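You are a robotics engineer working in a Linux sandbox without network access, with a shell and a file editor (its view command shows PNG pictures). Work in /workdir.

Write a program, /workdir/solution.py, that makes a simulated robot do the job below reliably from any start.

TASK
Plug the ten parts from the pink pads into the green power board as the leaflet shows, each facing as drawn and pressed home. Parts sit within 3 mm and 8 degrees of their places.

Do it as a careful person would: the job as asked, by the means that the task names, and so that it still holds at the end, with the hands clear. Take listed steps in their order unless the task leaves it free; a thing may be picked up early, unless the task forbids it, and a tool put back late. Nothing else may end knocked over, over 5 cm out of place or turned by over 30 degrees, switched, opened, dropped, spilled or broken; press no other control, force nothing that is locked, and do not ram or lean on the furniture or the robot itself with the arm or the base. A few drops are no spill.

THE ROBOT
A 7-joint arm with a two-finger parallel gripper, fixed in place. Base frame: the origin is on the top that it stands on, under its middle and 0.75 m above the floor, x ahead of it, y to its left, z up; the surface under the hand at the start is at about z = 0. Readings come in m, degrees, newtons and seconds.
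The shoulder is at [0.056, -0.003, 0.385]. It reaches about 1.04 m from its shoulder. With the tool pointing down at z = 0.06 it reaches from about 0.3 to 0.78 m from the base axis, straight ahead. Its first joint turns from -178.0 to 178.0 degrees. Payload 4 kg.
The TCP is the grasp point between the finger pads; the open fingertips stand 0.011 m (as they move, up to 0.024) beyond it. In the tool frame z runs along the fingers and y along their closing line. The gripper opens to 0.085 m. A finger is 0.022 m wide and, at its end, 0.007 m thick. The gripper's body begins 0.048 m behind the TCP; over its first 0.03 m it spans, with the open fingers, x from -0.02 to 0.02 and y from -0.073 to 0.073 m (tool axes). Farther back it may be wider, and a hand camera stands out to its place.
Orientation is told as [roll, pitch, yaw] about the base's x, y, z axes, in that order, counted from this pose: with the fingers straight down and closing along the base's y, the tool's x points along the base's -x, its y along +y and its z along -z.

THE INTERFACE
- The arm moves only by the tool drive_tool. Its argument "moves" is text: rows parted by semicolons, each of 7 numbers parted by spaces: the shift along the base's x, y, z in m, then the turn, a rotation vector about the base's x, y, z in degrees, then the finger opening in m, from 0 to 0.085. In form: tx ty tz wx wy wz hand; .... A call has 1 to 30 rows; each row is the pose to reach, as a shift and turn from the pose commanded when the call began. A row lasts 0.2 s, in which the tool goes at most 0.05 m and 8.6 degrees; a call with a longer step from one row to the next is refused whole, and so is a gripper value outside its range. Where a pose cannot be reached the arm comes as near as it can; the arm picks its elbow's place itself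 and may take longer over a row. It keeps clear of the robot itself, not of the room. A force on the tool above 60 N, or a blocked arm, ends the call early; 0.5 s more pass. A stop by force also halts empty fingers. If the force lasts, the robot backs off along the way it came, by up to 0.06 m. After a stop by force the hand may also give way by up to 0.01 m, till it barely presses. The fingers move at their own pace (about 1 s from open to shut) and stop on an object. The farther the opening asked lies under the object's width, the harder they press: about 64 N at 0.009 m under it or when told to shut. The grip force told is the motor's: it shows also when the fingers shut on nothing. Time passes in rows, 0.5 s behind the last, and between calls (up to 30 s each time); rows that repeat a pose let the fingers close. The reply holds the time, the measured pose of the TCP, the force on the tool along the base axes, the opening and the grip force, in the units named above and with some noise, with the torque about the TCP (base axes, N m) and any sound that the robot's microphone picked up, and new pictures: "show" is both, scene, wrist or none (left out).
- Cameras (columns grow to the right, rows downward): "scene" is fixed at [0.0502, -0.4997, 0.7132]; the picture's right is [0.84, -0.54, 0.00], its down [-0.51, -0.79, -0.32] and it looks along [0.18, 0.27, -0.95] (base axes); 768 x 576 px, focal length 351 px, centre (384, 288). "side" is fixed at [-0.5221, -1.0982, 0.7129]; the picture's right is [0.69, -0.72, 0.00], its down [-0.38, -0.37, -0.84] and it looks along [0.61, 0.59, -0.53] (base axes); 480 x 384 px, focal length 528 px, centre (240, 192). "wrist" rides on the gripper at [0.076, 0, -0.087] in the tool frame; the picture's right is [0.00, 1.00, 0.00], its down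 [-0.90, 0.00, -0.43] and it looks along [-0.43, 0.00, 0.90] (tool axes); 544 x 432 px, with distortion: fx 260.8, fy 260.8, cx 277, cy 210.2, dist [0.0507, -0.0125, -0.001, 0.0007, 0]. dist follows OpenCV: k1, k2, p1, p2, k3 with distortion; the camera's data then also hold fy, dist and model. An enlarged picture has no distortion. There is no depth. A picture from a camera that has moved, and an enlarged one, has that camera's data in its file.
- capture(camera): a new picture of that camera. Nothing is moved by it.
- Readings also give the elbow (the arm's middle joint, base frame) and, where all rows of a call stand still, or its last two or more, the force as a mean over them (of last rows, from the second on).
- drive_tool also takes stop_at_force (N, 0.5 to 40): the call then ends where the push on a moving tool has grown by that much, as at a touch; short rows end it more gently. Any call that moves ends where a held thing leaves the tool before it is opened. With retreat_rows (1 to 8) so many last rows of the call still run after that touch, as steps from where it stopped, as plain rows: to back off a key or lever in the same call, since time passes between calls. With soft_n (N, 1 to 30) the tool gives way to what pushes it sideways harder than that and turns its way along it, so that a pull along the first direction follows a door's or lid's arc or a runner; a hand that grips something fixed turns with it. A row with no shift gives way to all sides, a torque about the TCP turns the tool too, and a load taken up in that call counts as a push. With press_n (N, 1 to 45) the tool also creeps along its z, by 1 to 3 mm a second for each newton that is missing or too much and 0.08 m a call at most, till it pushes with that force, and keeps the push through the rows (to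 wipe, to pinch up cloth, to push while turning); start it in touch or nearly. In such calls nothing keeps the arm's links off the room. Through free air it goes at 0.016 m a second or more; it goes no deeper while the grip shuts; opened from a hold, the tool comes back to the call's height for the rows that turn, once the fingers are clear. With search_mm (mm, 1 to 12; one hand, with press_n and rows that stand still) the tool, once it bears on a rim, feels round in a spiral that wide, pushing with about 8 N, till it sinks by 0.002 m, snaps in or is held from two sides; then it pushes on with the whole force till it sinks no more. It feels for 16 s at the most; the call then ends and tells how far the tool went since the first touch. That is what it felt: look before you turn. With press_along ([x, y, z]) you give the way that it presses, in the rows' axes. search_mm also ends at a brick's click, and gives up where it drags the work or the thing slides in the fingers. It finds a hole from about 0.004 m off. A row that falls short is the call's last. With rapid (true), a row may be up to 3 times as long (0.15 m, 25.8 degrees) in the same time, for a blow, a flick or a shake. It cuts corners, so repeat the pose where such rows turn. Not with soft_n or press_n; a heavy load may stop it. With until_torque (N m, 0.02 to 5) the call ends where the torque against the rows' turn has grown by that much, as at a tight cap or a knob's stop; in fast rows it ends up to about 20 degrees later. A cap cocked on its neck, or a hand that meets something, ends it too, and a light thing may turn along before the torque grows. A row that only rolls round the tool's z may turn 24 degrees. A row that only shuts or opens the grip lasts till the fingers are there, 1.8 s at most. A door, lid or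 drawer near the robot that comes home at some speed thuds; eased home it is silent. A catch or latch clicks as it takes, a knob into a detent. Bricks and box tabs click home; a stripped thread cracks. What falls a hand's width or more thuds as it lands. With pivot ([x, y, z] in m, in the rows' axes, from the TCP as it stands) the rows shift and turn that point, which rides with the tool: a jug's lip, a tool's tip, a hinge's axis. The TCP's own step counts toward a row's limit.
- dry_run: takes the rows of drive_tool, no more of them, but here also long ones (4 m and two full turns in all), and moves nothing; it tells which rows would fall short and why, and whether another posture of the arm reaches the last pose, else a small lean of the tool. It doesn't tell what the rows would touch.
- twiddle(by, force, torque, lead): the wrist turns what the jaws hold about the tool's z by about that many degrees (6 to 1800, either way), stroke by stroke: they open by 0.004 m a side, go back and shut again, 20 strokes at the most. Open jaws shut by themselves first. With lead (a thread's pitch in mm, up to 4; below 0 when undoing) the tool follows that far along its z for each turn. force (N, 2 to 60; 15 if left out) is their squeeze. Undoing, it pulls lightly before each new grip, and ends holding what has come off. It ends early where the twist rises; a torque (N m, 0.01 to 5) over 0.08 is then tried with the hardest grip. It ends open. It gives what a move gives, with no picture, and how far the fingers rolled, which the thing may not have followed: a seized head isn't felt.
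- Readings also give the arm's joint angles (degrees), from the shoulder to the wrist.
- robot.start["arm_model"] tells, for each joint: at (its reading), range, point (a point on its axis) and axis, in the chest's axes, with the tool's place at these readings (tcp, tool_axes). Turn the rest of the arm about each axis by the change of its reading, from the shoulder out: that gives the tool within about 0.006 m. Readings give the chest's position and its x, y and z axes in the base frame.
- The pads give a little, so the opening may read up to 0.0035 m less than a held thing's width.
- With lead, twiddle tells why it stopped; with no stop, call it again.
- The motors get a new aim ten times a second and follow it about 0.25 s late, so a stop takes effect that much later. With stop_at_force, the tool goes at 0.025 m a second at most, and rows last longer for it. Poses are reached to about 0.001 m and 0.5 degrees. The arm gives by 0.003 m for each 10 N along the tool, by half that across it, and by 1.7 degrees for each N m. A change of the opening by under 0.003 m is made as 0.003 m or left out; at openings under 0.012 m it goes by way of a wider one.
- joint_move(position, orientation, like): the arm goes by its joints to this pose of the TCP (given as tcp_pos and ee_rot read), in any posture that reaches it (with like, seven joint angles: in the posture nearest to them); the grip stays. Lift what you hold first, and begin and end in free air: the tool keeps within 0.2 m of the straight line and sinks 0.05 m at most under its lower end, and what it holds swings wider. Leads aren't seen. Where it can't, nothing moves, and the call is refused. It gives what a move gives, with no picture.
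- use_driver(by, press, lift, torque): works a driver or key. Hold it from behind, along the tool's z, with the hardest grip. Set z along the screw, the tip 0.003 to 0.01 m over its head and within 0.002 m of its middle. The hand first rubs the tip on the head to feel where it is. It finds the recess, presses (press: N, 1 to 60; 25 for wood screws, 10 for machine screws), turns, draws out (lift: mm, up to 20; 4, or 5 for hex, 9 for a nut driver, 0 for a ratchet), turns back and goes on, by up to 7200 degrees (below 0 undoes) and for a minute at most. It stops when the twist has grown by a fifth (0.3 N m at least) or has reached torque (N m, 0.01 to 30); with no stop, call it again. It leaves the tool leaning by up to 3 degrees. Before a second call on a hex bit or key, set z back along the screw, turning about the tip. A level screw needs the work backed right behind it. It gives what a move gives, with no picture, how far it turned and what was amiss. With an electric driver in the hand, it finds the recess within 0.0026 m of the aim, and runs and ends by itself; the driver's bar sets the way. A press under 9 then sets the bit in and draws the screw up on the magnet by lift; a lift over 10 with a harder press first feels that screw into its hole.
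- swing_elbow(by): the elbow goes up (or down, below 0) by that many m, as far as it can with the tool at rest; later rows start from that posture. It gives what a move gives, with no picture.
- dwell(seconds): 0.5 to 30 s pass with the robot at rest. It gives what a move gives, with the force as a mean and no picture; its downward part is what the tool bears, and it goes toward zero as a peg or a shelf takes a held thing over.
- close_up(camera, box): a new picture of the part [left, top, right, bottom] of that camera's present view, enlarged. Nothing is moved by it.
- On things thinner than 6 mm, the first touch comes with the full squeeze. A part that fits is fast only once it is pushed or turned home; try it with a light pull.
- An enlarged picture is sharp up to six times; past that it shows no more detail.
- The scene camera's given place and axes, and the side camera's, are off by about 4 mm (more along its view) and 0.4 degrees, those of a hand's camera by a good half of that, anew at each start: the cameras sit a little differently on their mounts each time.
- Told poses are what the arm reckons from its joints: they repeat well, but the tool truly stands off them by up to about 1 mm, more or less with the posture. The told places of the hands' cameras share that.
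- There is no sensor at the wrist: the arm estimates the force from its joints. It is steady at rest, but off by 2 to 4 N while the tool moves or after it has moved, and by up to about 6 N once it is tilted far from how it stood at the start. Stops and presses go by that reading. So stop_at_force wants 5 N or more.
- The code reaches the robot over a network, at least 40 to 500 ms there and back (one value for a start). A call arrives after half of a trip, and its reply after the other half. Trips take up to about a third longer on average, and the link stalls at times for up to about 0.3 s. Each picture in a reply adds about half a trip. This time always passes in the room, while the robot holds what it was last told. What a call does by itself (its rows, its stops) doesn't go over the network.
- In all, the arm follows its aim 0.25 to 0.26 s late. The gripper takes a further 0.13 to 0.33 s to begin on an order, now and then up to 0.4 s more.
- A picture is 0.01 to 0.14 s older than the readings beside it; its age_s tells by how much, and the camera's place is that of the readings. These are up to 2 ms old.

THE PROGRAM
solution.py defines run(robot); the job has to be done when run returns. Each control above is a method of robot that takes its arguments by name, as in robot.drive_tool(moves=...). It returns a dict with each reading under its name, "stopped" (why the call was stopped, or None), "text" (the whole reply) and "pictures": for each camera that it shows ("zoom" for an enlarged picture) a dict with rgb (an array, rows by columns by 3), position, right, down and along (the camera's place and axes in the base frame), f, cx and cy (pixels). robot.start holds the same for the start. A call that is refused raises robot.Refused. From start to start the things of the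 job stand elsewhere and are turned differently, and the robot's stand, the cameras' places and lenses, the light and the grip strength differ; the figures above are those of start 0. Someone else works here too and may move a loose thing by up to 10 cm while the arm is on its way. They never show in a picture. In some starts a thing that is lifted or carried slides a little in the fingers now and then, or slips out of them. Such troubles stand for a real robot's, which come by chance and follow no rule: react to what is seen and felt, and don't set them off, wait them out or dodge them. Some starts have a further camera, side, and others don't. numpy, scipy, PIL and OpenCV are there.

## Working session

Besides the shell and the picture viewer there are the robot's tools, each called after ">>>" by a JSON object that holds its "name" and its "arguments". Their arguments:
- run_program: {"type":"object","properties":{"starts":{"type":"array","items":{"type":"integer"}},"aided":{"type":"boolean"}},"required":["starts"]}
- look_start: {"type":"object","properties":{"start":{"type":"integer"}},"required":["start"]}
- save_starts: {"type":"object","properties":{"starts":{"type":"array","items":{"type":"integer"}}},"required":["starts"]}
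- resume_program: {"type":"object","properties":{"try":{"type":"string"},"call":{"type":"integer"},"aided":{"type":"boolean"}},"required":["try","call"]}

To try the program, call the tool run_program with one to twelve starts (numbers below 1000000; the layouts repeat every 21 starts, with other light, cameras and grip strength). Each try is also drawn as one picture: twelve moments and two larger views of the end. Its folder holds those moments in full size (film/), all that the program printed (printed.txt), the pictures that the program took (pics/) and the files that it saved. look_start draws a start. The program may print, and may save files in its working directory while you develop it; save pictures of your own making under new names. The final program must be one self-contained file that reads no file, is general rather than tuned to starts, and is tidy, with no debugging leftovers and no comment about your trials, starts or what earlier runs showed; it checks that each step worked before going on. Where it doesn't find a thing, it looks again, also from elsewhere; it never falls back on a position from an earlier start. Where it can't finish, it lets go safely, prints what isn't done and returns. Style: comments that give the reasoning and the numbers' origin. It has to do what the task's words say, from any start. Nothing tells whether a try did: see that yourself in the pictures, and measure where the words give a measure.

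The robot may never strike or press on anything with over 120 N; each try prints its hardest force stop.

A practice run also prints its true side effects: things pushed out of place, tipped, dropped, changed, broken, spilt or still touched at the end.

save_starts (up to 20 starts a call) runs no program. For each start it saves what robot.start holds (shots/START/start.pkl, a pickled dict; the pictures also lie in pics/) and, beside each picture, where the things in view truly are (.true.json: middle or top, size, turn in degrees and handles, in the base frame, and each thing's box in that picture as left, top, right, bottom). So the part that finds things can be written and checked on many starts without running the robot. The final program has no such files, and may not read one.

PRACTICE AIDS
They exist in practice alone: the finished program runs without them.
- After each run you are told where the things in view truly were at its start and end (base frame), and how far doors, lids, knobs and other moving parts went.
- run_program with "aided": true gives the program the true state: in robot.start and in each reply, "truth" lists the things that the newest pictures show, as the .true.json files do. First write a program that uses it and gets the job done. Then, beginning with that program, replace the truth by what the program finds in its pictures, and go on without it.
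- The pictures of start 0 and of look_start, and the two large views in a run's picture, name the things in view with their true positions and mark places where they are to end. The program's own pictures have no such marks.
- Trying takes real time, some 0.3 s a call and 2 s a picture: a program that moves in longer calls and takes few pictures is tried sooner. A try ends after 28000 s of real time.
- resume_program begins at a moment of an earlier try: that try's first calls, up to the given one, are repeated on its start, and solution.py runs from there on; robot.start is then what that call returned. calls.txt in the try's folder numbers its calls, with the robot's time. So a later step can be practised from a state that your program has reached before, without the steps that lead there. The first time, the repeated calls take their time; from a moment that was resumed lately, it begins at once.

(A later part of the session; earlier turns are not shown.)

```bash
cd /workdir && cat src/f_sight.py src/g_plane.py
```

```text
# ----------------------------------------------------------------------------
# Finding a part's pose from its colours
# ----------------------------------------------------------------------------

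# Colours in a picture that is balanced so that the pads come out as PINK.
PINK, WOOD = (170, 120, 132), (150, 100, 45)
PAINTS = dict(black=(40, 41, 42), white=(220, 224, 223), yellow=(224, 204, 40), navy=(53, 100, 179),
              purple=(89, 52, 127), teal=(30, 94, 100), blue=(59, 131, 228), red=(201, 53, 48),
              green=(110, 209, 97), gold=(208, 170, 57), metal=(180, 186, 184))
BLACK, *SHINY = (list(PAINTS).index(name) for name in ("black", "gold", "metal"))
SURE = 2.0  # the most that one pixel may say for or against a colour (a log of odds)
BINS = (48, 48, 16)


def colour_bins(rgb):
    """Bin by the logs of red / green, blue / green and brightness: shade shifts only the last."""
    r, g, b = np.moveaxis(np.log(np.minimum(rgb, 300) + 12), -1, 0)  # the 12 calms the grain of dark pixels
    index = [(r - g + 1.2) / 3, (b - g + 1.6) / 3, (np.maximum(np.maximum(r, g), b) - 2.6) / 3.2]
    return np.ravel_multi_index([(v * n).astype(int) for v, n in zip(index, BINS)], BINS, mode="clip")


def density(rgb, blur):
    counts = np.bincount(colour_bins(rgb).ravel(), minlength=np.prod(BINS)).reshape(BINS)
    return gaussian_filter(counts / max(counts.sum(), 1), blur, mode="nearest").ravel()


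@functools.cache
def paint_densities():
    """How each paint may look: lit directly or by what the pads and the wood throw back, with gloss or glare."""
    def linear(colour):
        return (np.array(colour) / 255) ** 2.2

    where, direct, strength, glaring, sheen = np.random.default_rng(0).random((5, 30000, 1))
    bounce = 0.5 * np.where(where < 0.7, linear(PINK), linear(WOOD))
    light = (bounce + direct ** 0.7 * (1 - bounce)) * 0.45 * 3.7 ** strength
    gloss = np.where(glaring < 0.12, 0.5 * sheen ** 2, light * (0.007 + 0.032 * sheen))
    return np.array([density(255 * (linear(paint) * light + gloss) ** (1 / 2.2), (1, 1, 0.6)) for paint in PAINTS.values()])


@functools.cache
def paint_numbers(shape):
    """Each box's place in PAINTS, or one past the end for colours that tell nothing."""
    return np.array([list(PAINTS).index(b[2]) if b[2] in PAINTS else len(PAINTS) for b in shape.boxes])


class Evidence:
    """What each pixel of a view says for each paint, against the colours that surround the target.

    Pixels within `radius` of the target do not count as surroundings. Those that show one of the
    other shapes say nothing, unless it is a pad or the bare board, which no part resembles.
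    """

    def __init__(self, view, balance, target, radius=0, others=()):
        self.view, self.eye = view, view.T[:3, 3]
        depth = carry(inv(view.T), target)[2]
        self.scale = max(round(0.4 * view.f / depth), 1)  # pixels of about 0.4 mm are fine enough
        self.grain = self.scale * depth / view.f
        w, h = view.size // self.scale
        rgb = cv2.resize(view.rgb[:h * self.scale, :w * self.scale], (w, h), interpolation=cv2.INTER_AREA) * balance
        self.pixels = (np.dstack(np.meshgrid(np.arange(w), np.arange(h))) + 0.5) * self.scale - 0.5
        self.depth, self.taken, self.says = np.full((h, w), np.inf), np.zeros((h, w), bool), np.zeros((h, w))
        for shape, T in others:
            self.leave_out(shape, T)
        far = np.linalg.norm(self.pixels - view.project(target), axis=2) * depth / view.f > radius
        around = rgb[far & ~self.taken][::3]
        usual = density(np.concatenate([around * shade for shade in (1, 1, 0.7, 0.5, 0.35)]), (0.8, 0.8, 0.8))
        odds = (paint_densities() + 1e-5) / (usual + 0.03 * paint_densities().sum(0) + 4e-5)
        odds[SHINY] = 0.5 + 0.5 * odds[SHINY]  # these often mirror their surroundings
        # So do glossy black faces, dimly: no dark pixel (under about 80) speaks against black.
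        dark = np.arange(len(usual)) % BINS[2] <= 9
        odds[BLACK, dark] = np.maximum(odds[BLACK, dark], 1)
        table = np.c_[np.clip(np.log(odds), -SURE, SURE).T / SURE, np.zeros(len(usual))]
        self.says = np.float32(table)[colour_bins(rgb)]
        self.says[self.taken] = self.says[[0, -1]] = self.says[:, [0, -1]] = 0

    def leave_out(self, shape, T):
        cells, boxes, far = self.covered(shape, T)
        self.depth[cells] = far
        self.taken[cells] = np.array([b[2] not in ("pink", "board") for b in shape.boxes])[boxes]
        self.says[self.taken] = 0

    def covered(self, shape, T):
        """The cells in which a shape shows in front of the others, which of its boxes shows there, and how far."""
        corners = self.view.project(carry(T, shape.corners)) / self.scale
        (left, top), (right, bottom) = np.clip([corners.min(0), corners.max(0) + 2], 0, 1e4).astype(int)
        back, window = inv(T), np.s_[top:bottom, left:right]
        first, far = shape.hit(carry(back, self.eye), self.view.rays(self.pixels[window]) @ back[:3, :3].T)
        rows, columns = np.nonzero(far < self.depth[window])
        return (rows + top, columns + left), first[rows, columns], far[rows, columns]

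    def rate(self, shape, T):
        """How much of a shape's picture (mm2) has the right colours, less how much has wrong ones; and its area."""
        cells, boxes, _ = self.covered(shape, T)
        paints = paint_numbers(shape)[boxes]
        counts = np.where(np.isin(paints, SHINY), 0.3, paints < len(PAINTS)) * ~self.taken[cells]
        return np.array([self.says[(*cells, paints)].sum(), counts.sum()]) * self.grain ** 2

    def rate_many(self, shape, R, middles):
        """The first figure of rate, roughly, for many turns and places of the shape's middle."""
        ways, points, boxes, areas = shape.aspects
        aspect = (np.float32(np.einsum("nij,ni->nj", R, self.eye - middles)) @ ways.T).argmax(1)
        back = inv(self.view.T)
        c = points[aspect] @ np.float32(back[:3, :3] @ R).transpose(0, 2, 1) + np.float32(carry(back, middles))[:, None]
        h, w, n = self.says.shape
        column, row = (np.clip((c[..., k] / c[..., 2] * self.view.f + self.view.centre[k] + 0.5) / self.scale,
                               0, most - 1).astype(int) for k, most in enumerate((w, h)))
        said = self.says.ravel()[(row * w + column) * n + paint_numbers(shape)[boxes][aspect]]
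        return said.mean(1) * areas[aspect]

    def heat(self, kind, grid):
        """How much more of each of a kind's telling colours shows at each point of a level grid than around it."""
        cells = (self.view.project(grid) + 0.5) / self.scale - 0.5
        blur = 0.5 * kind.radius / (grid[0, 1, 0] - grid[0, 0, 0])
        shares = []
        for name in kind.tells:
            shown = sample(np.maximum(self.says[..., list(PAINTS).index(name)], 0) ** 2, cells)
            shares.append(cv2.GaussianBlur(shown, (0, 0), blur) - 1.5 * cv2.GaussianBlur(shown, (0, 0), 3 * blur))
        # Its main colour has to show; the small patches of the others may be hidden or outshone.
        return (np.maximum(shares[0], 0) * np.maximum(shares[1:], 0.02).prod(0)) ** (1 / len(shares))


def guesses(kind, evidence, T, spread, most=8):
    """Distinct likely poses near T, by hill climbing from many random ones.

    spread holds, as rows, the shifts (mm) and turns (radians) by which the pose may be off; turns
    of a radian or more mean that the part may lie any way up.
    """
    shape, chance = kind.shape, np.random.default_rng(0)
    tumbled = np.abs(spread[:, 3:]).max() >= 1

    def rated(R, p):
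        return R, p, sum(e.rate_many(shape, R, p) for e in evidence)

    def shaken(R, p, mm, degrees):
        sizes = np.maximum(np.linalg.norm(spread[:, :3], axis=1) / mm, np.linalg.norm(spread[:, 3:], axis=1) / np.radians(degrees))
        steps = chance.normal(size=(len(p), len(spread))) @ (spread / np.maximum(sizes, 1)[:, None])
        return rated(Rotation.from_rotvec(steps[:, 3:]).as_matrix() @ R, p + steps[:, :3])

    def climbed(R, p, score, rounds, mm, degrees):
        for _ in range(rounds):
            new = shaken(R, p, mm, degrees)
            better = new[2] > score
            R[better], p[better], score[better] = (values[better] for values in new)
        return R, p, score

    def best(R, p, score, count, degrees):
        order = np.argsort(-score)[:600]
        likeness = np.max([R[order].reshape(-1, 9) @ (R[order] @ S[:3, :3]).reshape(-1, 9).T for S in kind.turns], axis=0)
        order = order[~np.triu(likeness > 1 + 2 * np.cos(np.radians(degrees)) + 1e-6, 1).any(0)][:count]
        return R[order], p[order], score[order]

    R, p, score = shaken(T[:3, :3], np.tile(carry(T, shape.middle), (3000, 1)), 100, 360)
    if tumbled:
        # Once the place is roughly known, spend the guesses on the turn.
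        p = np.median(p[np.argsort(-score)[:40]], axis=0) + chance.normal(0, 2, (8000, 3))
        found = climbed(*best(*rated(Rotation.random(len(p), chance).as_matrix(), p), 500, 0), 12, 1.2, 8)
        found = best(*climbed(*best(*found, 120, 15), 20, 0.7, 5), 30, 25)
        # A boxy part looks much the same after quarter turns about its body, so try those of the best too.
        R, p, _ = best(*found, 6, 25)
        turned = R[:, None] @ Rotation.create_group("O").as_matrix()
        p = p[:, None] + (R[:, None] - turned) @ (kind.body - shape.middle)
        found = map(np.concatenate, zip(found, rated(turned.reshape(-1, 3, 3), p.reshape(-1, 3))))
    else:
        found = best(R, p, score, 100, 0)
    apart = 20 if tumbled else 5
    R, p, score = best(*climbed(*best(*climbed(*found, 25, 0.7, 5), 24, apart), 50, 0.3, 2.5), most, apart)
    return [pose(r, c - r @ shape.middle) for r, c, s in zip(R, p, score) if s >= score[0] - 0.3 * abs(score[0])]


class Sighting:
    """A pose fitted to the edges, with how well the colours match (-1 to 1) and the share of edges met."""

    def __init__(self, kind, evidence, T, others, prior=None):
        self.T, self.share = fit(kind.shape, T, [e.view for e in evidence], (2, 1.2, 0.6), prior, others)
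        self.right, self.area = sum(e.rate(kind.shape, self.T) for e in evidence)
        self.match, self.prior = self.right / (self.area + 20), prior


def likeliest(kind, evidence, starts, others, shakes=0):
    """The best of the fits from these (pose, prior) pairs; shaking it gets it out of near misses."""
    def merit(s):
        return 0.6 * s.right / most + s.share

    found = [Sighting(kind, evidence, T, others, prior) for T, prior in starts]
    most, chance = max(max(abs(s.right) for s in found), 1), np.random.default_rng(0)
    best = max(found, key=merit)
    for count in range(shakes):
        if count > 3 and best.share > 0.72:
            break
        size = (1 + count % 2) * np.array([0.4, 0.4, 0.4, 0.08, 0.08, 0.08])
        T = nudged(best.T @ shift(kind.body), chance.normal(0, size)) @ shift(-kind.body)
        best = max(best, Sighting(kind, evidence, T, others, best.prior), key=merit)
    return best


def anyhow(mm):
    return np.diag([mm, mm, mm, 3, 3, 3.0])


def trust(mm, degrees):
    """The inverse covariance of a pose that is good to so much along, and about, each axis."""
    return np.diag(1 / np.r_[np.broadcast_to(mm, 3), np.radians(np.broadcast_to(degrees, 3))] ** 2)


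# ----------------------------------------------------------------------------
# Finding the big things roughly, by their hue in pictures laid flat onto the bench
# ----------------------------------------------------------------------------

def level_grid(middle, half, step, z):
    ticks = np.arange(-(half // step), half // step + 1) * float(step)
    return np.dstack([*np.meshgrid(middle[0] + ticks, middle[1] + ticks), np.full((len(ticks),) * 2, z)])


def hues(views, grid):
    """Maps from 0 to 1 of what is pink in any view, and of what is unlike wood and pads in all that show it.

    Glare and the hand whiten or hide the wood, but in another place in each view.
    """
    pink, grey = np.zeros(grid.shape[:2], np.float32), np.full(grid.shape[:2], np.nan, np.float32)
    for view in views:
        pixels = view.project(grid)
        r, g, b = np.moveaxis(np.log(sample(cv2.GaussianBlur(view.rgb, (0, 0), 0.8), pixels) + np.float32(12)), -1, 0)
        # log(r / g) and log(b / g) are about 0.32 and 0.09 on the pads, 0.39 and -0.57 on the wood.
        pink = np.maximum(pink, np.clip(np.min([r - g - 0.12, 0.7 - r + g, b - g + 0.2], axis=0) / 0.1, 0, 1))
        grey = np.fmin(grey, np.where(view.inside(pixels), np.clip((0.29 - r + g) / 0.14, 0, 1), np.nan))
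    return pink, grey


def peaks(heat, apart, count):
    """Rows and columns of the highest points of a map, some cells apart."""
    heat, found = heat.copy(), []
    for _ in range(count):
        row, column = np.unravel_index(heat.argmax(), heat.shape)
        found.append((row, column))
        cv2.circle(heat, (int(column), int(row)), int(apart), -1.0, -1)
    return found


def beyond(points, size):
    """How far points lie outside a rectangle about the origin (below 0: inside)."""
    return (np.abs(points[..., :2]) - np.divide(size, 2)).max(-1)


def rectangles(hue, grid, size, count):
    """Likely poses of a rectangle that has the hue while its rim of 16 mm has not, with scores up to 1.

    Up to half of it may lie where the map is blank.
    """
    step = grid[0, 1, 0] - grid[0, 0, 0]
    offsets = level_grid((0, 0), np.hypot(*size) / 2 + 24, step, 0)
    yaws, scores = np.arange(0, 180, np.degrees(2 * step / max(size))), []
    maps = np.float32(np.dstack([np.nan_to_num(hue - 0.5), np.isfinite(hue)]))

    def mean(part):
        total, seen = cv2.split(cv2.filter2D(maps, -1, np.float32(part / part.sum()), borderType=cv2.BORDER_CONSTANT))
        return total / np.maximum(seen, 0.5)

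    for yaw in yaws:
        out = beyond(offsets @ turn(EZ, yaw), size)
        scores.append((mean(out < 0) + mean(np.abs(out + 12) < 12)) / 2 - mean(np.abs(out - 8) < 8))
    best, way = np.max(scores, axis=0), np.argmax(scores, axis=0)
    return [(pose(turn(EZ, yaws[way[cell]]), grid[cell] * [1, 1, 0]), best[cell])
            for cell in peaks(best, 0.8 * min(size) / step, count)]


def find_pads(views, grid):
    """The two pads, or fewer. Glare makes some wood look pink in each view, so if need be each counts by itself."""
    found = []
    for some in [views] + [[view] for view in reversed(views)]:
        for T, score in rectangles(hues(some, grid)[0], grid, (153, 153), 2):
            # A pad scores about 0.7, other things up to 0.35; the board lies between the pads.
            if score > 0.5 and all(np.linalg.norm(T - other) > 200 for other in found):
                found.append(T)
        if len(found) > 1:
            break
    return found[:2]
```

```bash
cd /workdir && cat src/h_bench.py
```

```text
# ----------------------------------------------------------------------------
# What is where on the bench
# ----------------------------------------------------------------------------

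BENCH = solids(((-2000, 2000), (-2000, 2000), (-50, 0)))
PLATFORM = solids(((-92, 115), (-140, 300), (0, 103)))  # that the arm stands on
# The leaflet leans back from the front edge of its foot, on two gussets that begin 60 mm from its ends.
FOOT = Shape([box(span(0, 420), span(0, 191), (0, 3), "grey")], pitch=5)
SHEET, LEANING = Shape([box(span(0, 420), (0, 3), (0, 297), "grey")], pitch=50), pose(turn(EX, -30), (0, -93, 3))
STAND = np.concatenate([FOOT.solids, solids((span(0, 300), span(0, 191), (0, 264))),
                        placed(LEANING, solids((span(0, 426), (-12, 16), (0, 300))))])
# The board with the space under its PCB, and its two capacitors.
BOARD_SOLIDS = np.concatenate([BOARD.solids, solids(
    (span(0, 200), span(0, 124), (-PCB_TOP, 0)), (span(-90, 8), span(0, 8), (0, 9)), (span(-30, 8), span(1, 8), (0, 9)))])
# Tools lie beside the row of pads and board, the taller the farther out, and then comes a shelf: (distance, height).
TOOLS_BEGIN = 115.0
CLUTTER = solids(*[((-1500, 1500), (side * out, side * 1500), (0, height)) for side in (1, -1)
                   for out, height in ((TOOLS_BEGIN, 32), (230, 95), (330, 200), (435, 1000))])
LEVEL = trust((100, 100, 0.5), (0.15, 0.15, 100))  # for things that stand flat on the bench


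@functools.cache
def resting_poses(kind):
    """The ways in which a part lies steadily on a level top at the origin, the most upright first."""
    corners, found = kind.shape.corners, []
    for plane in np.unique(ConvexHull(corners).equations.round(5), axis=0):
        down = plane[:3]
        R = turn(np.cross(down, -EZ) + 1e-6 * EX, slant(-down))
        T = pose(R, -(R @ kind.body) * [1, 1, 0] - plane[3] * EZ)
        points = carry(T, corners)
        footing = ConvexHull(points[points[:, 2] < 0.05, :2], qhull_options="QJ")
        if -footing.equations[:, 2].max() > 0.25 * carry(T, kind.body)[2]:  # it takes a tilt of 14 degrees to tip it
            found.append(T)
    return sorted(found, key=lambda T: -T[2, 2])


def settled(kind, T):
    """A part that is seen about flat on the bench or a pad lies exactly so; the views tell it to 1 mm only."""
    up = min((T[:3, :3] @ rest[2, :3] for rest in resting_poses(kind)), key=slant)
    middle = carry(T, kind.body)
    flat = shift(middle) @ pose(turn(np.cross(up, EZ), slant(up))) @ shift(-middle) @ T
    sink = min(carry(flat, kind.shape.corners)[:, 2].min() - np.array([0, PAD_TOP]), key=abs)
    return shift(-sink * EZ) @ flat if slant(up) < 5 and abs(sink) < 1.3 else T


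class Part:
    """One of the ten parts: its pose, if known, and whether it is home in its socket."""

    def __init__(self, socket):
        self.socket, self.kind, self.name = socket, socket.kind, f"{socket.kind.name} ({socket.label})"
        self.T, self.home, self.snapped = None, False, False
        self.last = None  # where it was last seen or felt
        self.mistaken = []  # places where something only looked like it from afar
        self.shoves = []  # from where, and which way, it has been shoved


class Bench:
    def __init__(self, arm):
        self.arm, self.parts = arm, [Part(socket) for socket in SOCKETS]
        self.board, self.pads, self.row, self.balance = None, [], None, np.ones(3)
        # Until the leaflet is found, the hand stays above its height everywhere.
        self.clutter, self.stand = solids(), solids(((-2000, 2000), (-2000, 2000), (0, 270)))
        self.calibrated = False
        self.doubt = False  # whether things may have been disturbed since the last survey

    def placed_parts(self, but):
        poses = ((p, self.board @ p.socket.home if p.home else p.T) for p in self.parts if p is not but)
        return [(part.kind, T) for part, T in poses if T is not None]

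    def plugged(self, board):
        return [(part.kind.shape, board @ part.socket.home) for part in self.parts if part.home]

    def shapes(self, but=None):
        return ([(pad.shape, T) for pad, T in self.pads] + [(BOARD, self.board)] * (self.board is not None)
                + [(kind.shape, T) for kind, T in self.placed_parts(but)])

    def things(self, but=None):
        """The solids of all that has been measured. What the fingers need not come near is grown by 1.5 mm."""
        shunned = np.concatenate([PLATFORM, self.stand] + [placed(T, kind.solids) for kind, T in self.placed_parts(but)])
        shunned[:, 4] += 1.5
        board = [] if self.board is None else [placed(self.board, BOARD_SOLIDS)]
        return np.concatenate([BENCH, shunned, *board] + [placed(T, pad.shape.solids) for pad, T in self.pads])

    def obstacles(self, but=None):
        return np.concatenate([self.things(but), self.clutter])

    def views(self, target, distance, width, count, but=None, load=solids(), views=()):
        """Add to the views, each from another side, until there are so many."""
        views = list(views)
        while len(views) < count:
            self.arm.face(target, distance, self.obstacles(), [v.T[:3, 3] for v in views], self.things(but), load)
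            views.append(self.arm.look(target, width))
        return views

    def overviews(self, places, load=solids()):
        """Wide views from high above these places along the row, as far as the arm gets there."""
        views = []
        for along in places:
            try:
                views += self.views(carry(self.row, (along, 0, 0)), 500, 1000, 1, load=load)
            except Slipped:
                raise
            except Mishap:
                continue
        return views

    def survey(self):
        """Find the leaflet, the board, the pads and the parts on and around them."""
        if self.row is None:
            self.find_row()
        # Looking down on both ends and on the middle of the row shows the leaflet wherever it is in the way.
        views = self.overviews((-300, -80, 80, 300))
        grid = level_grid(self.row[:3, 3], 800, 4, 3)
        pads = find_pads(views, grid)
        if len(pads) < 2:
            raise Mishap("the pads are not in sight")
        self.find_stand(views, grid)
        self.find_board(views)
        views = [self.views(T[:3, 3] + 10 * EZ, 300, 320, 2) for T in pads]
        before = [(part, part.T) for part in self.parts if not self.on_board(part)]
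        self.pads = []
        for part, _ in before:
            part.T = None
        self.pads = [self.measure_pad(*found) for found in zip(pads, views)]
        self.spot(sum(views, []))
        for part, T in before:  # what lies farther off than these views show gets its close look later
            if part.T is None and T is not None and self.is_vacant(T, part):
                part.T = T
        self.doubt = False

    def is_vacant(self, T, but):
        return all(np.linalg.norm((T - other)[:3, 3]) > 12 for _, other in self.placed_parts(but))

    def on_board(self, part):
        return part.T is not None and beyond(carry(inv(self.board), part.T[:3, 3]), BOARD.size[:2]) < 0

    def move_board(self, T):
        """What lies on the board moves with it."""
        for part in self.parts:
            if self.on_board(part):
                part.T = T @ inv(self.board) @ part.T
        self.board = T

    def find_row(self):
        """Find the two pads roughly: with the cameras as they stand, then from other places."""
        robot, grid = self.arm.robot, level_grid((0, 0), 900, 6, PAD_TOP)
        views = [View(picture) for picture in robot.start["pictures"].values()]
        start = heading(self.arm.T[:3, 3])
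        for swing in (0, 35, -35, 70, -70, 105, -105, 140, -140):
            pads = [T[:3, 3] for T in find_pads(views, grid)]
            if len(pads) == 2:
                self.row = pose(turn(EZ, heading(pads[1] - pads[0])), np.mean(pads, axis=0))
                self.clutter = placed(self.row, CLUTTER)
                return
            with contextlib.suppress(Mishap):
                views += self.views(turn(EZ, start + swing) @ (450 * EX), 480, 1000, 1)
            views.append(View(robot.capture(camera="scene")["pictures"]["scene"]))
        raise Mishap("the pads are not in sight")

    def find_stand(self, views, grid):
        """The leaflet stands beyond one end of the row and faces the reader's side, where the floor shows."""
        grey = hues(views, grid)[1]
        grey[beyond(grid - PLATFORM[0, 3], 2 * PLATFORM[0, 4, :2] + 60) < 0] = 0
        aside = carry(inv(self.row), grid)[..., 1]
        back = self.row[:3, 1] * np.subtract(*[np.nanmean(grey[np.abs(aside - y) < 60]) for y in (-230, 230)])
        for rough, score in rectangles(grey, grid, FOOT.size[:2], 10):
            along, aside, _ = np.abs(carry(inv(self.row), rough[:3, 3]))
            if score > 0.4 and along > 350 and aside < 130:  # it scores about 0.6, but so does the floor
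                starts = [rough @ pose(turn(EZ, 180 * (rough[:3, 1] @ back < 0) + yaw), (0, off, 0))
                          for yaw, off in ((0, 0), (6, 0), (-6, 0), (0, 20), (0, -20))]
                T, share = max((fit(FOOT, T, views, (16, 8, 4, 2), (T, 1000 * LEVEL), [(SHEET, T @ LEANING)]) for T in starts),
                               key=lambda found: found[1])
                if share > 0.5:
                    self.stand = placed(T, STAND)
                    return
        if not self.pads:  # once it is known, it is only followed
            raise Mishap("the leaflet is not in sight")

    def find_board(self, overviews, load=solids()):
        grid = level_grid(self.row[:3, 3], 360, 3, PCB_TOP - 4)
        candidates = rectangles(hues(overviews, grid)[1], grid, (212, 134), 4)
        for rough, _ in sorted(candidates, key=lambda c: np.linalg.norm(c[0][:3, 3] - self.row[:3, 3]) / 1000 - c[1]):
            rough = shift(PCB_TOP * EZ) @ rough
            views = self.views(rough[:3, 3], 270, 290, 2, load=load)
            # Glare beside the board can put the rough place off by 10 mm.
            starts = [rough @ pose(turn(EZ, half + yaw), (along, aside, 0))
                      for half, yaw, along, aside in itertools.product((0, 180), (-2, 2), (-6, 0, 6), range(-12, 13, 6))]
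            T, share = max((fit(BOARD, T, [view], (8, 5, 3, 1.5), (T, LEVEL / 25), self.plugged(T))
                            for T in starts for view in views), key=lambda found: found[1])
            if share > 0.4:
                self.move_board(T)
                return self.measure_board(views)
        raise Mishap("the board is not in sight")

    def measure_board(self, views):
        """Fit the board; the first time also find how the camera sits, since all views must agree on it."""
        arm = self.arm
        if not self.calibrated:
            views = self.views(self.board[:3, 3], 260, 270, 5, views=views)
        # A mount is off by about 2.5 mm and 0.25 degrees; one view is good to 0.3 mm and 0.17 degrees.
        loose = np.repeat([2.5, 0.004], 3) * (0.01 if self.calibrated else 1)

        def unknowns(x):
            return nudged(np.eye(4), x[:6]), nudged(levelled(self.board, PCB_TOP), np.r_[x[6:8], 0, 0, 0, x[8]])

        def errors(x):
            mount, board = unknowns(x)
            return np.concatenate([x[:6] / loose] + [difference(view.T @ mount @ T, board) / np.repeat([0.3, 0.003], 3)
                                                     for view, T in zip(views, seen)])

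        # At first the views may differ by more than a fit reaches; each round brings them closer.
        for _ in range(1 if self.calibrated else 3):
            seen = [inv(view.T) @ fit(BOARD, self.board, [view], (6, 4, 2.5, 1.2, 0.6), others=self.plugged(self.board))[0]
                    for view in views]
            mount, self.board = unknowns(least_squares(errors, np.zeros(9), loss="soft_l1", f_scale=2).x)
            arm.camera = arm.camera @ mount
            for view in views:
                view.T = view.T @ mount
        self.calibrated = True

    def measure_pad(self, rough, views):
        inner = carry(rough, level_grid((0, 0), 55, 3, PAD_TOP))
        self.balance = PINK / np.median([sample(view.rgb, view.project(inner)) for view in views], axis=(0, 1, 2))
        evidence = [Evidence(view, self.balance, rough[:3, 3], 0, self.shapes()) for view in views]
        options = []
        for pad, yaw in itertools.product(PADS, (0, 90, 180, 270)):
            T = rough @ pose(turn(EZ, yaw))
            T, share = fit(pad.shape, T, views, (10, 6, 3, 1.5), (T, LEVEL))
            # Empty seats tell by their edges which pad it is and how it lies, the others by the parts on them.
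            ratings = [sum(e.rate(kind.shape, T @ seat) for e in evidence) for kind, seat in pad.seats]
            options.append((share + 0.15 * sum(max(right / (area + 20), 0) for right, area in ratings), pad, T))
        _, pad, T = max(options, key=lambda option: option[0])
        return pad, levelled(T, 0)

    def follow_pads(self, place):
        """Keep up with a pad near this place that has been nudged by some millimetres."""
        for index, (pad, T) in enumerate(self.pads):
            if np.linalg.norm(T[:2, 3] - place[:2]) < 130:
                others = [(kind.shape, where) for kind, where in self.placed_parts(None)]
                now, share = fit(pad.shape, T, [self.arm.look(place, 220)], (8, 4, 2, 1), (T, LEVEL * 10), others)
                if share > 0.4 and np.linalg.norm(carry(now @ inv(T), place) - place) > 1.5:
                    self.pads[index] = pad, levelled(now, 0)

    def seated(self, part, near, within):
        """Starts for a fit: the part standing either way round in each of its seats, or its socket, near a point."""
        seats = [T @ seat for pad, T in self.pads for kind, seat in pad.seats if kind is part.kind]
        seats += [self.board @ part.socket.home] * (part.last is not None)
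        poses = [T @ pose(turn(EZ, yaw)) for T in seats for yaw in (0, 180) if np.linalg.norm(T[:2, 3] - near[:2]) < within]
        return [(T, (T, trust(0.8, 2))) for T in poses]

    def among_tools(self, places):
        """Some of the tools resemble parts, so what is seen there counts for less."""
        return np.abs(carry(inv(self.row), places)[..., 1]) > TOOLS_BEGIN

    def spot(self, views, wanted=None):
        """Look for all missing parts in wide views: in their seats, and wherever their colours gather."""
        middles = [view.on_level(view.size / 2, 13) for view in views]
        grid = level_grid(np.mean(middles, axis=0), 200 + np.ptp(middles, axis=0).max() / 2, 2, 13)
        grid[beyond(carry(inv(self.board), grid), BOARD.size[:2]) < 0, 2] = PCB_TOP + 9
        evidence = [Evidence(view, self.balance, middle, 0, self.shapes()) for view, middle in zip(views, middles)]
        # Of two like parts, the one that has not been handled has the first claim.
        for part in sorted(self.parts, key=lambda part: part.last is not None):
            if part.home or part.T is not None:
                continue
            kind, others = part.kind, self.shapes()
            heat = sum(e.heat(kind, grid) for e in evidence) * np.where(self.among_tools(grid), 0.5, 1)
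            places = [grid[cell] for cell in peaks(heat, kind.radius * 0.6, 5) if heat[cell] > 0.2 * heat.max()]
            trials = [(T[:3, 3], [(T, prior)]) for T, prior in self.seated(part, grid[0, 0], np.inf)]
            candidates = []
            for place, starts in trials + [(place, None) for place in places]:
                near = [e for e in evidence if e.view.inside(e.view.project(place))]
                if not near or any(np.linalg.norm(place[:2] - other[:2]) < 20 for other in part.mistaken):
                    continue
                # This is a lenient test, the more so in a seat and for the part that gets the strict close look next.
                share, match = (0.3, -0.4) if starts or part is wanted else (0.45, -0.1)
                starts = starts or [(T, None) for T in guesses(kind, near, shift(place - kind.shape.middle), anyhow(7), 4)]
                found = likeliest(kind, near, starts, others, 2)
                if found.share > (0.2 if found.right > 40 else share) and found.match > match and self.rests(part, found.T):
                    candidates.append((0.5 * min(found.match, 0.6) + found.share - 0.3 * self.among_tools(place), found.T))
                    if candidates[-1][0] > 0.9:
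                        break
            if candidates:
                part.T = max(candidates, key=lambda candidate: candidate[0])[1]
                for e in evidence:
                    e.leave_out(kind.shape, part.T)

    def rests(self, part, T):
        """Whether a part in this pose neither floats nor sinks into anything but a seat or a socket."""
        body, things = placed(T, part.kind.solids), self.things(part)
        return clearance(body, things)[0] < 4 and clearance(body[:-1], things)[0] > -4

    def inspect(self, part):
        """Measure a part from close by; tells whether it still is where it was last seen."""
        kind, rough, views = part.kind, part.T, []
        part.last, others = carry(rough, kind.shape.middle), self.shapes(part)
        for count in (2, 4):  # more views where glare or a neighbour leaves the first ones in doubt
            views = self.views(part.last, 190, 3 * kind.radius, count, but=part, views=views)
            evidence = [Evidence(view, self.balance, part.last, kind.radius + 3, others) for view in views]
            starts = [(T, None) for T in [rough, *guesses(kind, evidence, rough, anyhow(4))]]
            found = likeliest(kind, evidence, starts + self.seated(part, part.last, 12), others, 24)
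            if not 0.35 < found.share < 0.65 and (found.share < 0.5 or found.match > 0.1):
                break
        sure = found.share > 0.5 and found.share + found.match > 0.65 and found.area > 30 and self.rests(part, found.T)
        part.T = settled(kind, found.T) if sure else None
        return sure

    def locate(self, part):
        """Make sure of a part's pose: where it was, else on the pads, where it was last, and all over the work place."""
        def found(views=()):
            for _ in range(3):
                if part.T is None and views:
                    self.spot(views, part)
                if part.T is None:
                    return False
                # A part that turns up 8 mm or more from the middle of the pictures is measured once more.
                if self.inspect(part) and (np.linalg.norm(carry(part.T, part.kind.shape.middle) - part.last) < 8 or self.inspect(part)):
                    self.follow_pads(part.last)
                    return True
                part.mistaken.append(part.last)
            return False

        if not self.doubt and found():
            return
        lookouts = [] if part.last is None else [part.last * [1, 1, 0]]
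        lookouts += [carry(self.row, (along, aside, 0)) for aside in (0, 130, -130) for along in (0, 210, -210)]
        part.mistaken = []
        self.survey()
        if found():
            return
        for target in lookouts:
            try:
                if found(self.views(target + 10 * EZ, 300, 340, 2)):
                    return
            except Mishap:
                continue
        part.mistaken = []
        raise Lost(f"the {part.name} is nowhere in sight")

    def off_home(self, part, T):
        """For a pose of a part: where its pins' tips are from their home, its lean, and its turn from its facing."""
        S, tips = inv(self.board @ part.socket.home) @ T, -part.kind.plug_length * EZ
        return carry(S, tips) - tips, slant(S[:3, 2]), min(abs(heading((S @ R)[:3, 0])) for R in part.kind.turns)

    def shows_home(self, part, views):
        """Whether the views show the part within 2 mm and 5 degrees of its place; the task allows 3 and 8."""
        home = self.board @ part.socket.home
        T, share = fit(part.kind.shape, home, views, (2, 1.2, 0.6), (home, trust(0.3, 1.5)), self.shapes(part))
        return share > 0.4 and np.linalg.norm((T - home)[:3, 3]) < 2 and angle(inv(home) @ T) < 5
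```

```bash
cd /workdir && cat src/i_plan.py; cat dev/hook.py dev/r1.py; cat lu.sh lr.sh
```

```text
# ----------------------------------------------------------------------------
# Choosing a grasp that suits both the place where a part is and the place where it goes
# ----------------------------------------------------------------------------

HOVER = 35.0  # the tool stops this far over a grasp, and looks, before it goes down
LIFT = 45.0  # and rises this far with a part that it has picked
MARGIN = 0.7  # the least gap beside the fingers: about what the tool misses its place by
FAIR = 4.2  # the cost of a fair grasp; the best cost about 2
STEEPEST = 63.0  # degrees that the tool may lean before the gripper's body meets the bench


class Grasp:
    """The tool's pose G in the part's axes; bite is how deep the gripped faces lie inside the pads' outline."""

    def __init__(self, G, width, bite):
        self.G, self.width, self.bite, self.opening = G, width, bite, width + 6
        self.solids = np.concatenate([hand(width)[:6], hand(self.opening)])


def way_out(tool):
    """The steepest way up that keeps the open fingers on both sides of the part."""
    return unit(EZ - tool[:3, 1] * tool[2, 1])


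def hover_posture(bench, tool, near=None):
    """A posture over the tool's pose from which the arm can go straight down to it, or None."""
    joints = bench.arm.joints
    for q in (joints.posture(tool, wish) for wish in (near, None)):
        if q is not None and clearance(joints.bulk(q, solids()), bench.obstacles())[0] >= 10:
            q = joints.follow(q, shift(HOVER * way_out(tool)) @ tool)
            if q is not None:
                return q
    return None


class Family:
    """The grasps that close on one block of a part with the tool turned by R: a place for the TCP makes one of them."""

    def __init__(self, kind, axis, block, cost, R):
        self.kind, self.axis, self.block, self.cost, self.R, self.width = kind, axis, block, cost, R, np.ptp(block[axis])

    def grasps(self):
        """The places for the TCP, their bites and costs, and how far they grip beside the line of a push."""
        middle, half, R = self.block.mean(1), np.ptp(self.block, axis=1) / 2, self.R
        face = np.array(list(itertools.product(*[np.linspace(-h, h, 11) if k != self.axis else [0] for k, h in enumerate(half)])))
        x, _, z = (face @ R).T
        most = 2 * round(x.max() / 2) + 8
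        aside, depth = (grid.reshape(-1, 1) for grid in np.meshgrid(np.arange(-most, most + 1, 2),
                                                                    np.arange(z.min() + 1.5, z.max() + 6, 0.3)))
        inside = np.minimum(11 - np.abs(x - aside), depth - z)  # a pad is 22 mm wide
        bite, touched = inside.max(1), np.clip(inside, 0, 1)
        beside = (middle + touched @ face / (touched.sum(1, keepdims=True) + 1e-9))[:, :2] * (np.arange(2) != self.axis)
        cost = 10 / np.clip(bite, 0.1, 6) + 0.6 * (1 - touched.mean(1)) + 0.02 * np.abs(aside[:, 0])
        places = middle + aside * R[:, 0] + (depth - fingertip(self.width)) * R[:, 2]
        free = clearance(placed(pose(R), hand(self.width + 2.4)), self.kind.solids, places) > MARGIN
        return [values[(bite >= 1.8) & free] for values in (places, bite, cost, np.linalg.norm(beside, axis=1))]


@functools.cache
def families(kind):
    """One for each hold, either way round, and every 5 degrees about its axis."""
    found = []
    for (axis, block, cost), side, pitch in itertools.product(kind.holds, (1, -1), range(0, 360, 5)):
        y = side * np.eye(3)[axis]
        z = turn(y, pitch) @ (EY if axis == 2 else EZ)
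        found.append(Family(kind, axis, block, cost, np.array([np.cross(y, z), y, z]).T))
    return found


class Site:
    """A pose of a part among the other things, and what grasps cost there.

    In a seat or a socket its pins have to be threaded; in a socket it is pushed as well.
    """

    def __init__(self, bench, part, T, cost=0.0, threaded=False, pushed=False):
        self.bench, self.things, self.T, self.cost = bench, bench.things(part), T, cost
        self.threaded, self.pushed = threaded, pushed
        leans = np.degrees(np.arccos(np.clip([-T[2, :3] @ family.R[:, 2] for family in families(part.kind)], -1, 1)))
        self.leans = {family: lean for family, lean in zip(families(part.kind), leans) if lean < STEEPEST}
        self.strain, self.crowding = functools.cache(self.strain), functools.cache(self.crowding)

    def strain(self, family):
        """The cost of the tool's turn."""
        tool = self.T @ pose(family.R, family.block.mean(1) - 20 * family.R[:, 2])
        cost = self.cost + (self.leans[family] / 45) ** 2 + 0.5 * self.bench.arm.joints.best(tool)[1]
        # The leaflet's place is known least well, so the hand had better keep 20 mm off it, also as it rises.
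        gaps = clearance(placed(tool, hand(family.width)), self.bench.stand, np.outer((0, LIFT), EZ), 20)
        cost += 1.5 * (1 - max(gaps.min(), 0) / 20) ** 2
        # The pins and the holes are seen best from about 30 degrees aside.
        glance = slant(tool[:3, :3] @ (CAMERA[:3, 3] - 24 * EZ))
        return cost + self.threaded * (family.cost + ((glance - 30) / 45) ** 2)

    def crowding(self, family):
        """The cost of each of a family's grasps for the little room that it has, and for its weakness."""
        places, bites, _, beside = family.grasps
        T = shift(-1.2 * self.pushed * EZ) @ self.T  # the fingers get that much lower when they push
        there, shifts = placed(T @ pose(family.R), Grasp(None, family.width, 0).solids), places @ T[:3, :3].T
        gaps = np.minimum(clearance(there, self.things, shifts, 3), clearance(there[12:], self.bench.clutter, shifts, 3))
        # A push that passes beside the gripped patch turns the part in the fingers. A part that topples
        # cannot be let go and pressed afterwards, so its grasp has to bear the whole push.
        weakness = (beside / 4) ** 2 + family.kind.topples * (8 / bites) ** 2 if self.pushed else (beside / 28) ** 2
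        return np.where(gaps > MARGIN, 0.12 * (3 - gaps) ** 2 + weakness, np.inf)

    def admits(self, grasp):
        """Whether the hand can come down to a grasp, and rise from there."""
        tool = self.T @ grasp.G
        there = placed(tool, grasp.solids)
        return (clearance(there, self.things, np.outer(np.arange(3, HOVER + 1, 4), way_out(tool))).min() > MARGIN
                and clearance(there, self.bench.stand, np.outer(np.arange(0, LIFT + 1, 5), EZ)).min() > 2
                and hover_posture(self.bench, tool) is not None)


def choose_grasp(start, goals):
    """The best (cost, grasp, goal) for taking a part from one site to one of some others; cost inf if there is none."""
    options = [(start.strain(family) + goal.strain(family), family, goal)
               for goal in goals for family in goal.leans if family in start.leans and len(family.grasps[0])]
    best = np.inf, None, None
    for strain, family, goal in sorted(options, key=lambda option: option[0]):
        places, bites, costs, _ = family.grasps
        costs = strain + costs + start.crowding(family)
        if costs.min() < best[0]:
            costs += goal.crowding(family)
            grasp = Grasp(pose(family.R, places[costs.argmin()]), family.width, bites[costs.argmin()])
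            if costs.min() < best[0] and start.admits(grasp) and goal.admits(grasp):
                best = costs.min(), grasp, goal
        if strain + 10 / 6 > best[0]:
            break
    return best


def free_places(bench, part, rest):
    """Poses, on the pads between their seats, in which a part can be put down; the nearer pad first."""
    things, near = bench.things(part), bench.arm.T if part.T is None else part.T
    pads = sorted((T for _, T in bench.pads), key=lambda T: np.linalg.norm((T - near)[:2, 3]))
    for (x, y), pad in itertools.product(((0, 20), (-46, -52), (46, -52), (0, 50), (0, -12)), pads):
        poses = [pad @ pose(turn(EZ, yaw), (x, y, PAD_TOP)) @ rest for yaw in range(0, 360, 45)]
        yield from (T for T in poses if clearance(placed(shift(4 * EZ) @ T, part.kind.solids), things)[0] > 3.5)


def propped_places(bench, part):
    """Poses in which a flat part stands on a long edge with its face against a seat; alone it would fall over."""
    things, (_, edge, face) = bench.things(part), part.kind.shape.hi.max(0)
    for (pad, T), yaw, flip in itertools.product(bench.pads, range(0, 360, 90), (0, 180)):
        for kind, seat in pad.seats:
            side = (0, pad.SEAT_SIZES[kind][yaw % 180 == 0] / 2 + face + 1.5, PAD_TOP + edge - SEAT_TOP)
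            place = T @ seat @ pose(turn(EZ, yaw)) @ pose(turn(EY, flip) @ turn(EX, 90), side)
            if clearance(placed(shift(2 * EZ) @ place, part.kind.solids), things)[0] > 1:
                yield place


def free_seats(bench, part):
    """The poses in which a part that goes in either way round can be stood in a seat of its own."""
    seats = [T @ seat for pad, T in bench.pads for kind, seat in pad.seats if kind is part.kind]
    return [seat @ S for seat in seats for S in part.kind.turns if len(part.kind.turns) > 1 and bench.is_vacant(seat, part)]


def stopovers(bench, part):
    """Where a part may be put down on its way, and how far it may fall there; that leaves the fingers more room."""
    rests = resting_poses(part.kind)
    for rest in rests:
        if len(rests) == 2 and slant(rest[:3, 2]) > 170:  # a flat part, which lies only on its pins or its face
            yield from ((place, 4) for place in propped_places(bench, part))
        yield from ((place, 8) for place in free_places(bench, part, rest))


def plan(bench, part):
    """A grasp for the part and the site to take it to: its socket, or a better place to grasp it. Else None, None."""
    socket = [Site(bench, part, bench.board @ part.socket.home @ S, 0, True, True) for S in part.kind.turns]
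    seats = [Site(bench, part, T, 0, True) for T in free_seats(bench, part)]
    stops = [(Site(bench, part, place), Site(bench, part, shift(fall * EZ) @ place, 2)) for place, fall in stopovers(bench, part)
             if np.linalg.norm((place - part.T)[:3, 3]) > 8 or angle(inv(place) @ part.T) > 20]  # not as it lies already

    def leg(site, goals):
        cost, *step = choose_grasp(site, goals)
        return (cost / FAIR) ** 2, *step

    from_seat = 2 + (leg(Site(bench, part, seats[0].T), socket)[0] if seats else np.inf)

    @functools.cache
    def way(site, most):
        """The best way on from a site with so many stopovers on the pads at most. Each costs 2, and a fair grasp 1."""
        best = leg(site, socket)
        if best[0] > from_seat:
            cost, *step = leg(site, seats)
            best = min(best, (cost + from_seat, *step), key=lambda option: option[0])
        for count, stop in enumerate(stops * (most > 0)):
            if best[0] < 2 * most + 0.5 + count / 100:  # the longer the search, the less particular
                break
            if most > 1 or way(stop[0], 0)[0] + 2 < best[0]:
                cost, *step = leg(site, stop)
                if cost + 2 < best[0] and cost + 2 + way(stop[0], most - 1)[0] < best[0]:
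                    best = cost + 2 + way(stop[0], most - 1)[0], *step
        return best

    start = Site(bench, part, part.T)
    if leg(start, [start])[0] < np.inf:
        for most in (1, 2, 3):
            cost, *step = way(start, most)
            if cost < np.inf:
                return step
    return None, None


def shoving_pose(bench, part, T, stroke):
    """For a part in the pose T: where the closed fingertips start to shove it, and their free run up to it. Or None."""
    things, body, way = bench.things(part), placed(T, part.kind.solids), unit(stroke)
    start = np.r_[carry(T, part.kind.body)[:2], carry(T, part.kind.shape.corners)[:, 2].min() + 1.5]
    tip = np.array(list(itertools.product(np.linspace(-11, 11, 12), np.linspace(-7.4, 7.4, 8), [fingertip(0)])))
    backs = np.arange(0, 50, 0.5)
    for lean, yaw, azimuth in itertools.product((0, 15, 30), (90, 270, 0, 180), range(0, 360, 45)):
        R = turn(EZ, heading(way)) @ turn(turn(EZ, azimuth) @ EX, lean) @ turn(EZ, yaw) @ TOOL_DOWN
        low = tip @ R.T
        low = low[low[:, 2] < low[:, 2].min() + 1]  # this much of the tips is aimed at the part's middle
        tool = pose(R, start - np.r_[low.mean(0)[:2], low[:, 2].min()])
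        there, down = placed(tool, hand(0)), np.outer(range(0, 36, 4), way_out(tool))
        gaps = clearance(there, body, (down - backs[:, None, None] * way).reshape(-1, 3)).reshape(len(backs), -1)
        back = backs[(gaps.min(1) > 1.5).argmax()]
        # They have to meet its body, not just its pins, even if they come out 1.5 mm too high.
        run = back - backs[clearance(there, body[:-1], 1.5 * EZ - backs[:, None] * way) < 0].max(initial=-np.inf)
        if not 0 < run < 12:
            continue
        shifts = np.r_[down, np.linspace(0 * way, stroke + run * way, 12)] - back * way
        if (min(clearance(there, things, shifts).min(), clearance(there[6:], bench.clutter, shifts).min()) > 1
                and all(hover_posture(bench, shift(step) @ tool) is not None for step in shifts[[0, -1]])):
            return shift(-back * way) @ tool, run
    return None


def plan_shove(bench, part):
    """How to shove a part that is hemmed in to where it can be grasped: the tool's pose, its free run and the stroke. Or None."""
    # The part's height is measured to 1 mm only; that of what it lies on is known.
    lowest = carry(part.T, part.kind.shape.corners)[:, 2].min()
    floor = min((0, PAD_TOP, SEAT_TOP, PCB_TOP), key=lambda level: abs(level - lowest))
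    T = shift(np.clip(floor - lowest, -2, 2) * EZ) @ part.T
    things, body, middle = bench.things(part), placed(T, part.kind.solids), carry(T, part.kind.body)
    footing = np.array([(*(middle[:2] + corner), floor - 1.5) for corner in itertools.product((-5, 5), repeat=2)])
    options = []
    for azimuth, length in itertools.product(range(0, 360, 15), (15, 25, 35)):
        stroke = turn(EZ, azimuth) @ (length * EX)
        gaps = clearance(body, things, np.linspace(0 * stroke, stroke, 12) + 1.5 * EZ)
        # The part must neither run into anything nor fall off what it lies on.
        if gaps.min() < min(gaps[0], 0.5) - 0.1 or clearance(solids([span(0, 1)] * 3), things, footing + stroke).max() > 0:
            continue
        # It turns on the way by an amount that is not known, so it should have room at any turn.
        ends = [Site(bench, part, shift(middle + stroke) @ pose(turn(EZ, yaw)) @ shift(-middle) @ T) for yaw in (-25, 0, 25)]
        cost = sum(min(choose_grasp(end, [end])[0], 20) for end in ends)
        # It had better go away from the tools, and not the way that it would not go before.
        cost += 0.2 * max(abs(carry(inv(bench.row), middle + stroke)[1]) - TOOLS_BEGIN, 0)
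        cost += 10 * sum(np.linalg.norm(place - T[:3, 3]) < 6 and way @ unit(stroke) > 0.8 for place, way in part.shoves)
        options.append((cost, stroke))
    for _, stroke in sorted(options, key=lambda option: option[0]):
        start = shoving_pose(bench, part, T, stroke)
        if start is not None:
            return *start, stroke
    return None


import pickle,time,traceback
LOG=[]; PICS=[]
def say(*a):
    LOG.append('[%d] '%CALLS[0]+' '.join(str(x) for x in a))
CALLS=[0]
def r(v,n=1): return str(np.round(v,n).tolist()).replace(' ','')
class Spy:
    def __init__(s,robot): s._r=robot
    def __getattr__(s,k):
        v=getattr(s._r,k)
        if k in('start','Refused'): return v
        def call(**kw):
            try: out=v(**kw)
            except s._r.Refused as e:
                say('REFUSED',k,e); raise
            CALLS[0]+=1; return out
        return call
def _wrap(cls,name,after):
    f=getattr(cls,name)
    def g(self,*a,**k):
        try: out=f(self,*a,**k)
        except Mishap as e:
            say('!!',name,type(e).__name__,e); raise
        after(self,out,*a,**k); return out
    setattr(cls,name,g)
_fit=fit; LAST=[]
def fit(*a,**k):
    o=_fit(*a,**k); LAST[:]=[o]; return o
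_lk=likeliest; LL=[]
def likeliest(*a,**k):
    o=_lk(*a,**k); LL[:]=[o]; return o
_plan=plan
def plan(b,p):
    t0=time.time(); g,site=o=_plan(b,p)
    if g is None: say('PLAN NOROOM',p.name,r(p.T[:3,3]),'%.0fs'%(time.time()-t0)); return o
    goal,direct=site.T,site.pushed; a,c=p.T@g.G,goal@g.G
    say('PLAN %s at %s tilt%.0f %s w%.1f bite%.1f ax%d lean %.0f/%.0f cam%s tip %s'%(p.name,r(p.T[:3,3]),slant(p.T[:3,2]),('dir' if direct else 'SEAT' if site.threaded else 'TWO>%.0f'%slant(goal[:3,2]))+' %.0fs'%(time.time()-t0),g.width,g.bite,np.abs(g.G[:3,1]).argmax(),slant(-a[:3,2]),slant(-c[:3,2]),'up' if c[2,0]>0 else 'dn',r(carry(g.G,fingertip(g.width)*EZ))))
    return o
def keep(tag,items):
    v=PICS[-1]; v['tag']=tag; v['items']=items
def _look(s,v,t,w):
    PICS.append(dict(jpg=cv2.imencode('.jpg',v.rgb,[1,95])[1],f=v.f,c=v.centre,T=v.T,tool=s.T,q=s.q,gap=s.gap,call=CALLS[0],tag='',items=[]))
_wrap(Arm,'look',_look)
def _glide(s,o,T,*a,**k):
    j=CUR[0]
    if j is not None:
        if j.held is not None: t=j.bench.off_home(j.part,s.T@j.held)[0]
        else: t=carry(inv(j.bench.board@j.part.socket.home),carry(s.T,fingertip(0)*EZ))-j.part.kind.crown
        CURVE.append(('(%.1f,%.1f)'%tuple(t[:2]) if len(CURVE)==0 or s.snapped else '')+'%.1f@%.0f'%(t[2],s.force[2]-IDLE[0])+('STOP' if s.stopped else '')); return
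    if k or (a and a[0]<2): say('   glide z%.1f aim%.1f'%(s.T[2,3],T[2,3]),'xy',r(s.T[:2,3]-T[:2,3]),'F',r(s.force,0),'gap%.1f'%s.gap,'SNAP'*s.snapped,(s.stopped or '')[:12])
_wrap(Arm,'glide',_glide)
_wrap(Arm,'grip',lambda s,o,w: say('   grip %.1f -> %.1f %.0fN F'%(w,s.gap,s.squeeze),r(s.force)))
_wrap(Arm,'travel',lambda *a,**k: None)
def _ins(s,o,p):
    f=LL[0]; say('inspect',p.name,o,'%.2f/%.2f'%(f.match,f.share),r(f.T[:3,3]))
    for v in PICS[-4:]:
        if not v['tag']: v['tag']='insp'; v['items']=[(p.kind.name,f.T)]
_wrap(Bench,'inspect',_ins)
_wrap(Bench,'spot',lambda s,o,v,w=None: say('spot missing',[p.name for p in s.parts if p.T is None and not p.home]))
_wrap(Bench,'find_board',lambda s,o,*a,**k: say('board',r(s.board[:3,3]),r(heading(s.board[:3,0]))))
def _wp(s,o,**k):
    if CUR[0] is not None: CURVE.append("[%.0f/%.1f]"%(slant((s.arm.T@s.held)[:3,2]),s.height())); keep("held",[(s.part.kind.name,s.arm.T@s.held)]); return
    d=difference(s.held,inv(s.grasp.G)); T=s.arm.T@s.held; sh=_fit(s.part.kind.shape,T,[View(dict(rgb=cv2.imdecode(PICS[-1]['jpg'],1),f=PICS[-1]['f'],cx=PICS[-1]['c'][0]+.5,cy=PICS[-1]['c'][1]+.5,right=EX,down=EY,along=EZ,position=EX),PICS[-1]['T'])],(.6,),(T,trust(.01,.01)),s.in_view()[:1])[1]
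    say('  held',r(d[:3]),r(np.degrees(d[3:])),'%.2f'%sh,'grip %.1f %.0fN'%(s.arm.gap,s.arm.squeeze)); keep('held',[(s.part.kind.name,T)]); PICS[-1]['G']=s.grasp.G
_wrap(Job,'watch_part',_wp)
PB=[None]
def _wb(s,o):
    T=s.bench.board; h=s.part.socket.home[:3,3]; say('  board',r(carry(T,h)-carry(T if PB[0] is None else PB[0],h)),'%.2f'%LAST[0][1]); PB[0]=T; keep('board',[('board',T)])
_wrap(Job,'watch_board',_wb)
_lower=Job.lower
def lower(s,*a,**k):
    o=_lower(s,*a,**k)
    return o
Job.lower=lower
CURVE=[]
_push=Job.push
IDLE=[0]
def push(s,low,idle):
    CURVE[:]=[]; CUR[0]=s; IDLE[0]=idle
    try: o=_push(s,low,idle)
    finally: CUR[0]=None
    say('  PUSH',s.part.name,' '.join(CURVE),'SNAP' if s.arm.snapped else 'no %.0f'%o); return o
Job.push=push
CUR=[None]
_wrap(Job,'watch',lambda s,o,sh,T,p: sh is BOARD or (say('  watch pad %.2f'%LAST[0][1],r(carry(o@inv(T),p)-p)),keep('pad',[('pad%d'%[q.shape for q in PADS].index(sh),o)])))
_wrap(Bench,'shows_home',lambda s,o,p,v: (say('  shows_home',p.name,o,'%.2f'%LAST[0][1],r(difference(inv(s.board@p.socket.home)@LAST[0][0],np.eye(4))*[1,1,1,57,57,57])),keep('home',[(p.kind.name,LAST[0][0])])))
_wrap(Bench,'follow_pads',lambda s,o,p: say('  pad %.2f'%LAST[0][1],r(min((LAST[0][0][:3,3]-T[:3,3] for _,T in s.pads),key=np.linalg.norm))))
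_wrap(Job,'recover',lambda s,o: say('recovered'))
_wrap(Job,'comes_free',lambda s,o,*a: o or say('STUCK'))
for n in('pick','draw_out','insert','press','put_down','stand','shove'): _wrap(Job,n,lambda s,o,*a,n=n: say(n,'done'))
def dump(job):
    open('log.txt','w').write('\n'.join(LOG)+'\n'); b=job.bench
    pickle.dump(dict(P=PICS,row=b.row,board=b.board,pads=[(PADS.index(p),T) for p,T in b.pads],stand=b.stand,parts=[(p.T,p.home) for p in b.parts],cam=job.arm.camera,bal=b.balance),open('log.pkl','wb'))
_run=run
def run(robot):
    t=time.time(); jobs=[]; init=Job.__init__
    def keepjob(s,rb): init(s,rb); jobs.append(s)
    Job.__init__=keepjob
    try: _run(Spy(robot))
    except Exception: print(traceback.format_exc()[-600:])
    dump(jobs[0]); print([int(p.home) for p in jobs[0].bench.parts],round(time.time()-t),'s real')
#!/bin/bash
# lu.sh RUN... : unusual lines only
cd /workdir; for r in "$@"; do for d in runs/$r*; do echo "== $d $(tail -1 $d/calls.txt | cut -c1-20)"; grep -E "!!|NOROOM|STUCK|False|missing \['|PUSH.* no |TWO|SEAT|shove|press done|REFUSED drive" $d/log.txt | grep -v "PLAN controller.*TWO>0" | sed -E 's/ \([A-Z0-9 ]*\)//; s/ tip .*//; s/  */ /g; s/(PUSH [a-z]* ?[a-z]*).* ([-0-9.]+@[0-9]+ [-0-9.]+@[-0-9]+ no)/\1 \2/' | cut -c1-110; done; done
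#!/bin/bash
# lr.sh RUN from to [pattern to drop]
cd /workdir; awk -F'[][]' -v a=$2 -v b=$3 '$2>=a && $2<=b' runs/$1*/log.txt | grep -v "${4:-glide.*gap[0-9.]* *\(SNAP \)\?$}" | sed -E 's/ \([A-Z0-9 ]*\)//; s/  */ /g' | cut -c1-${5:-170}
```

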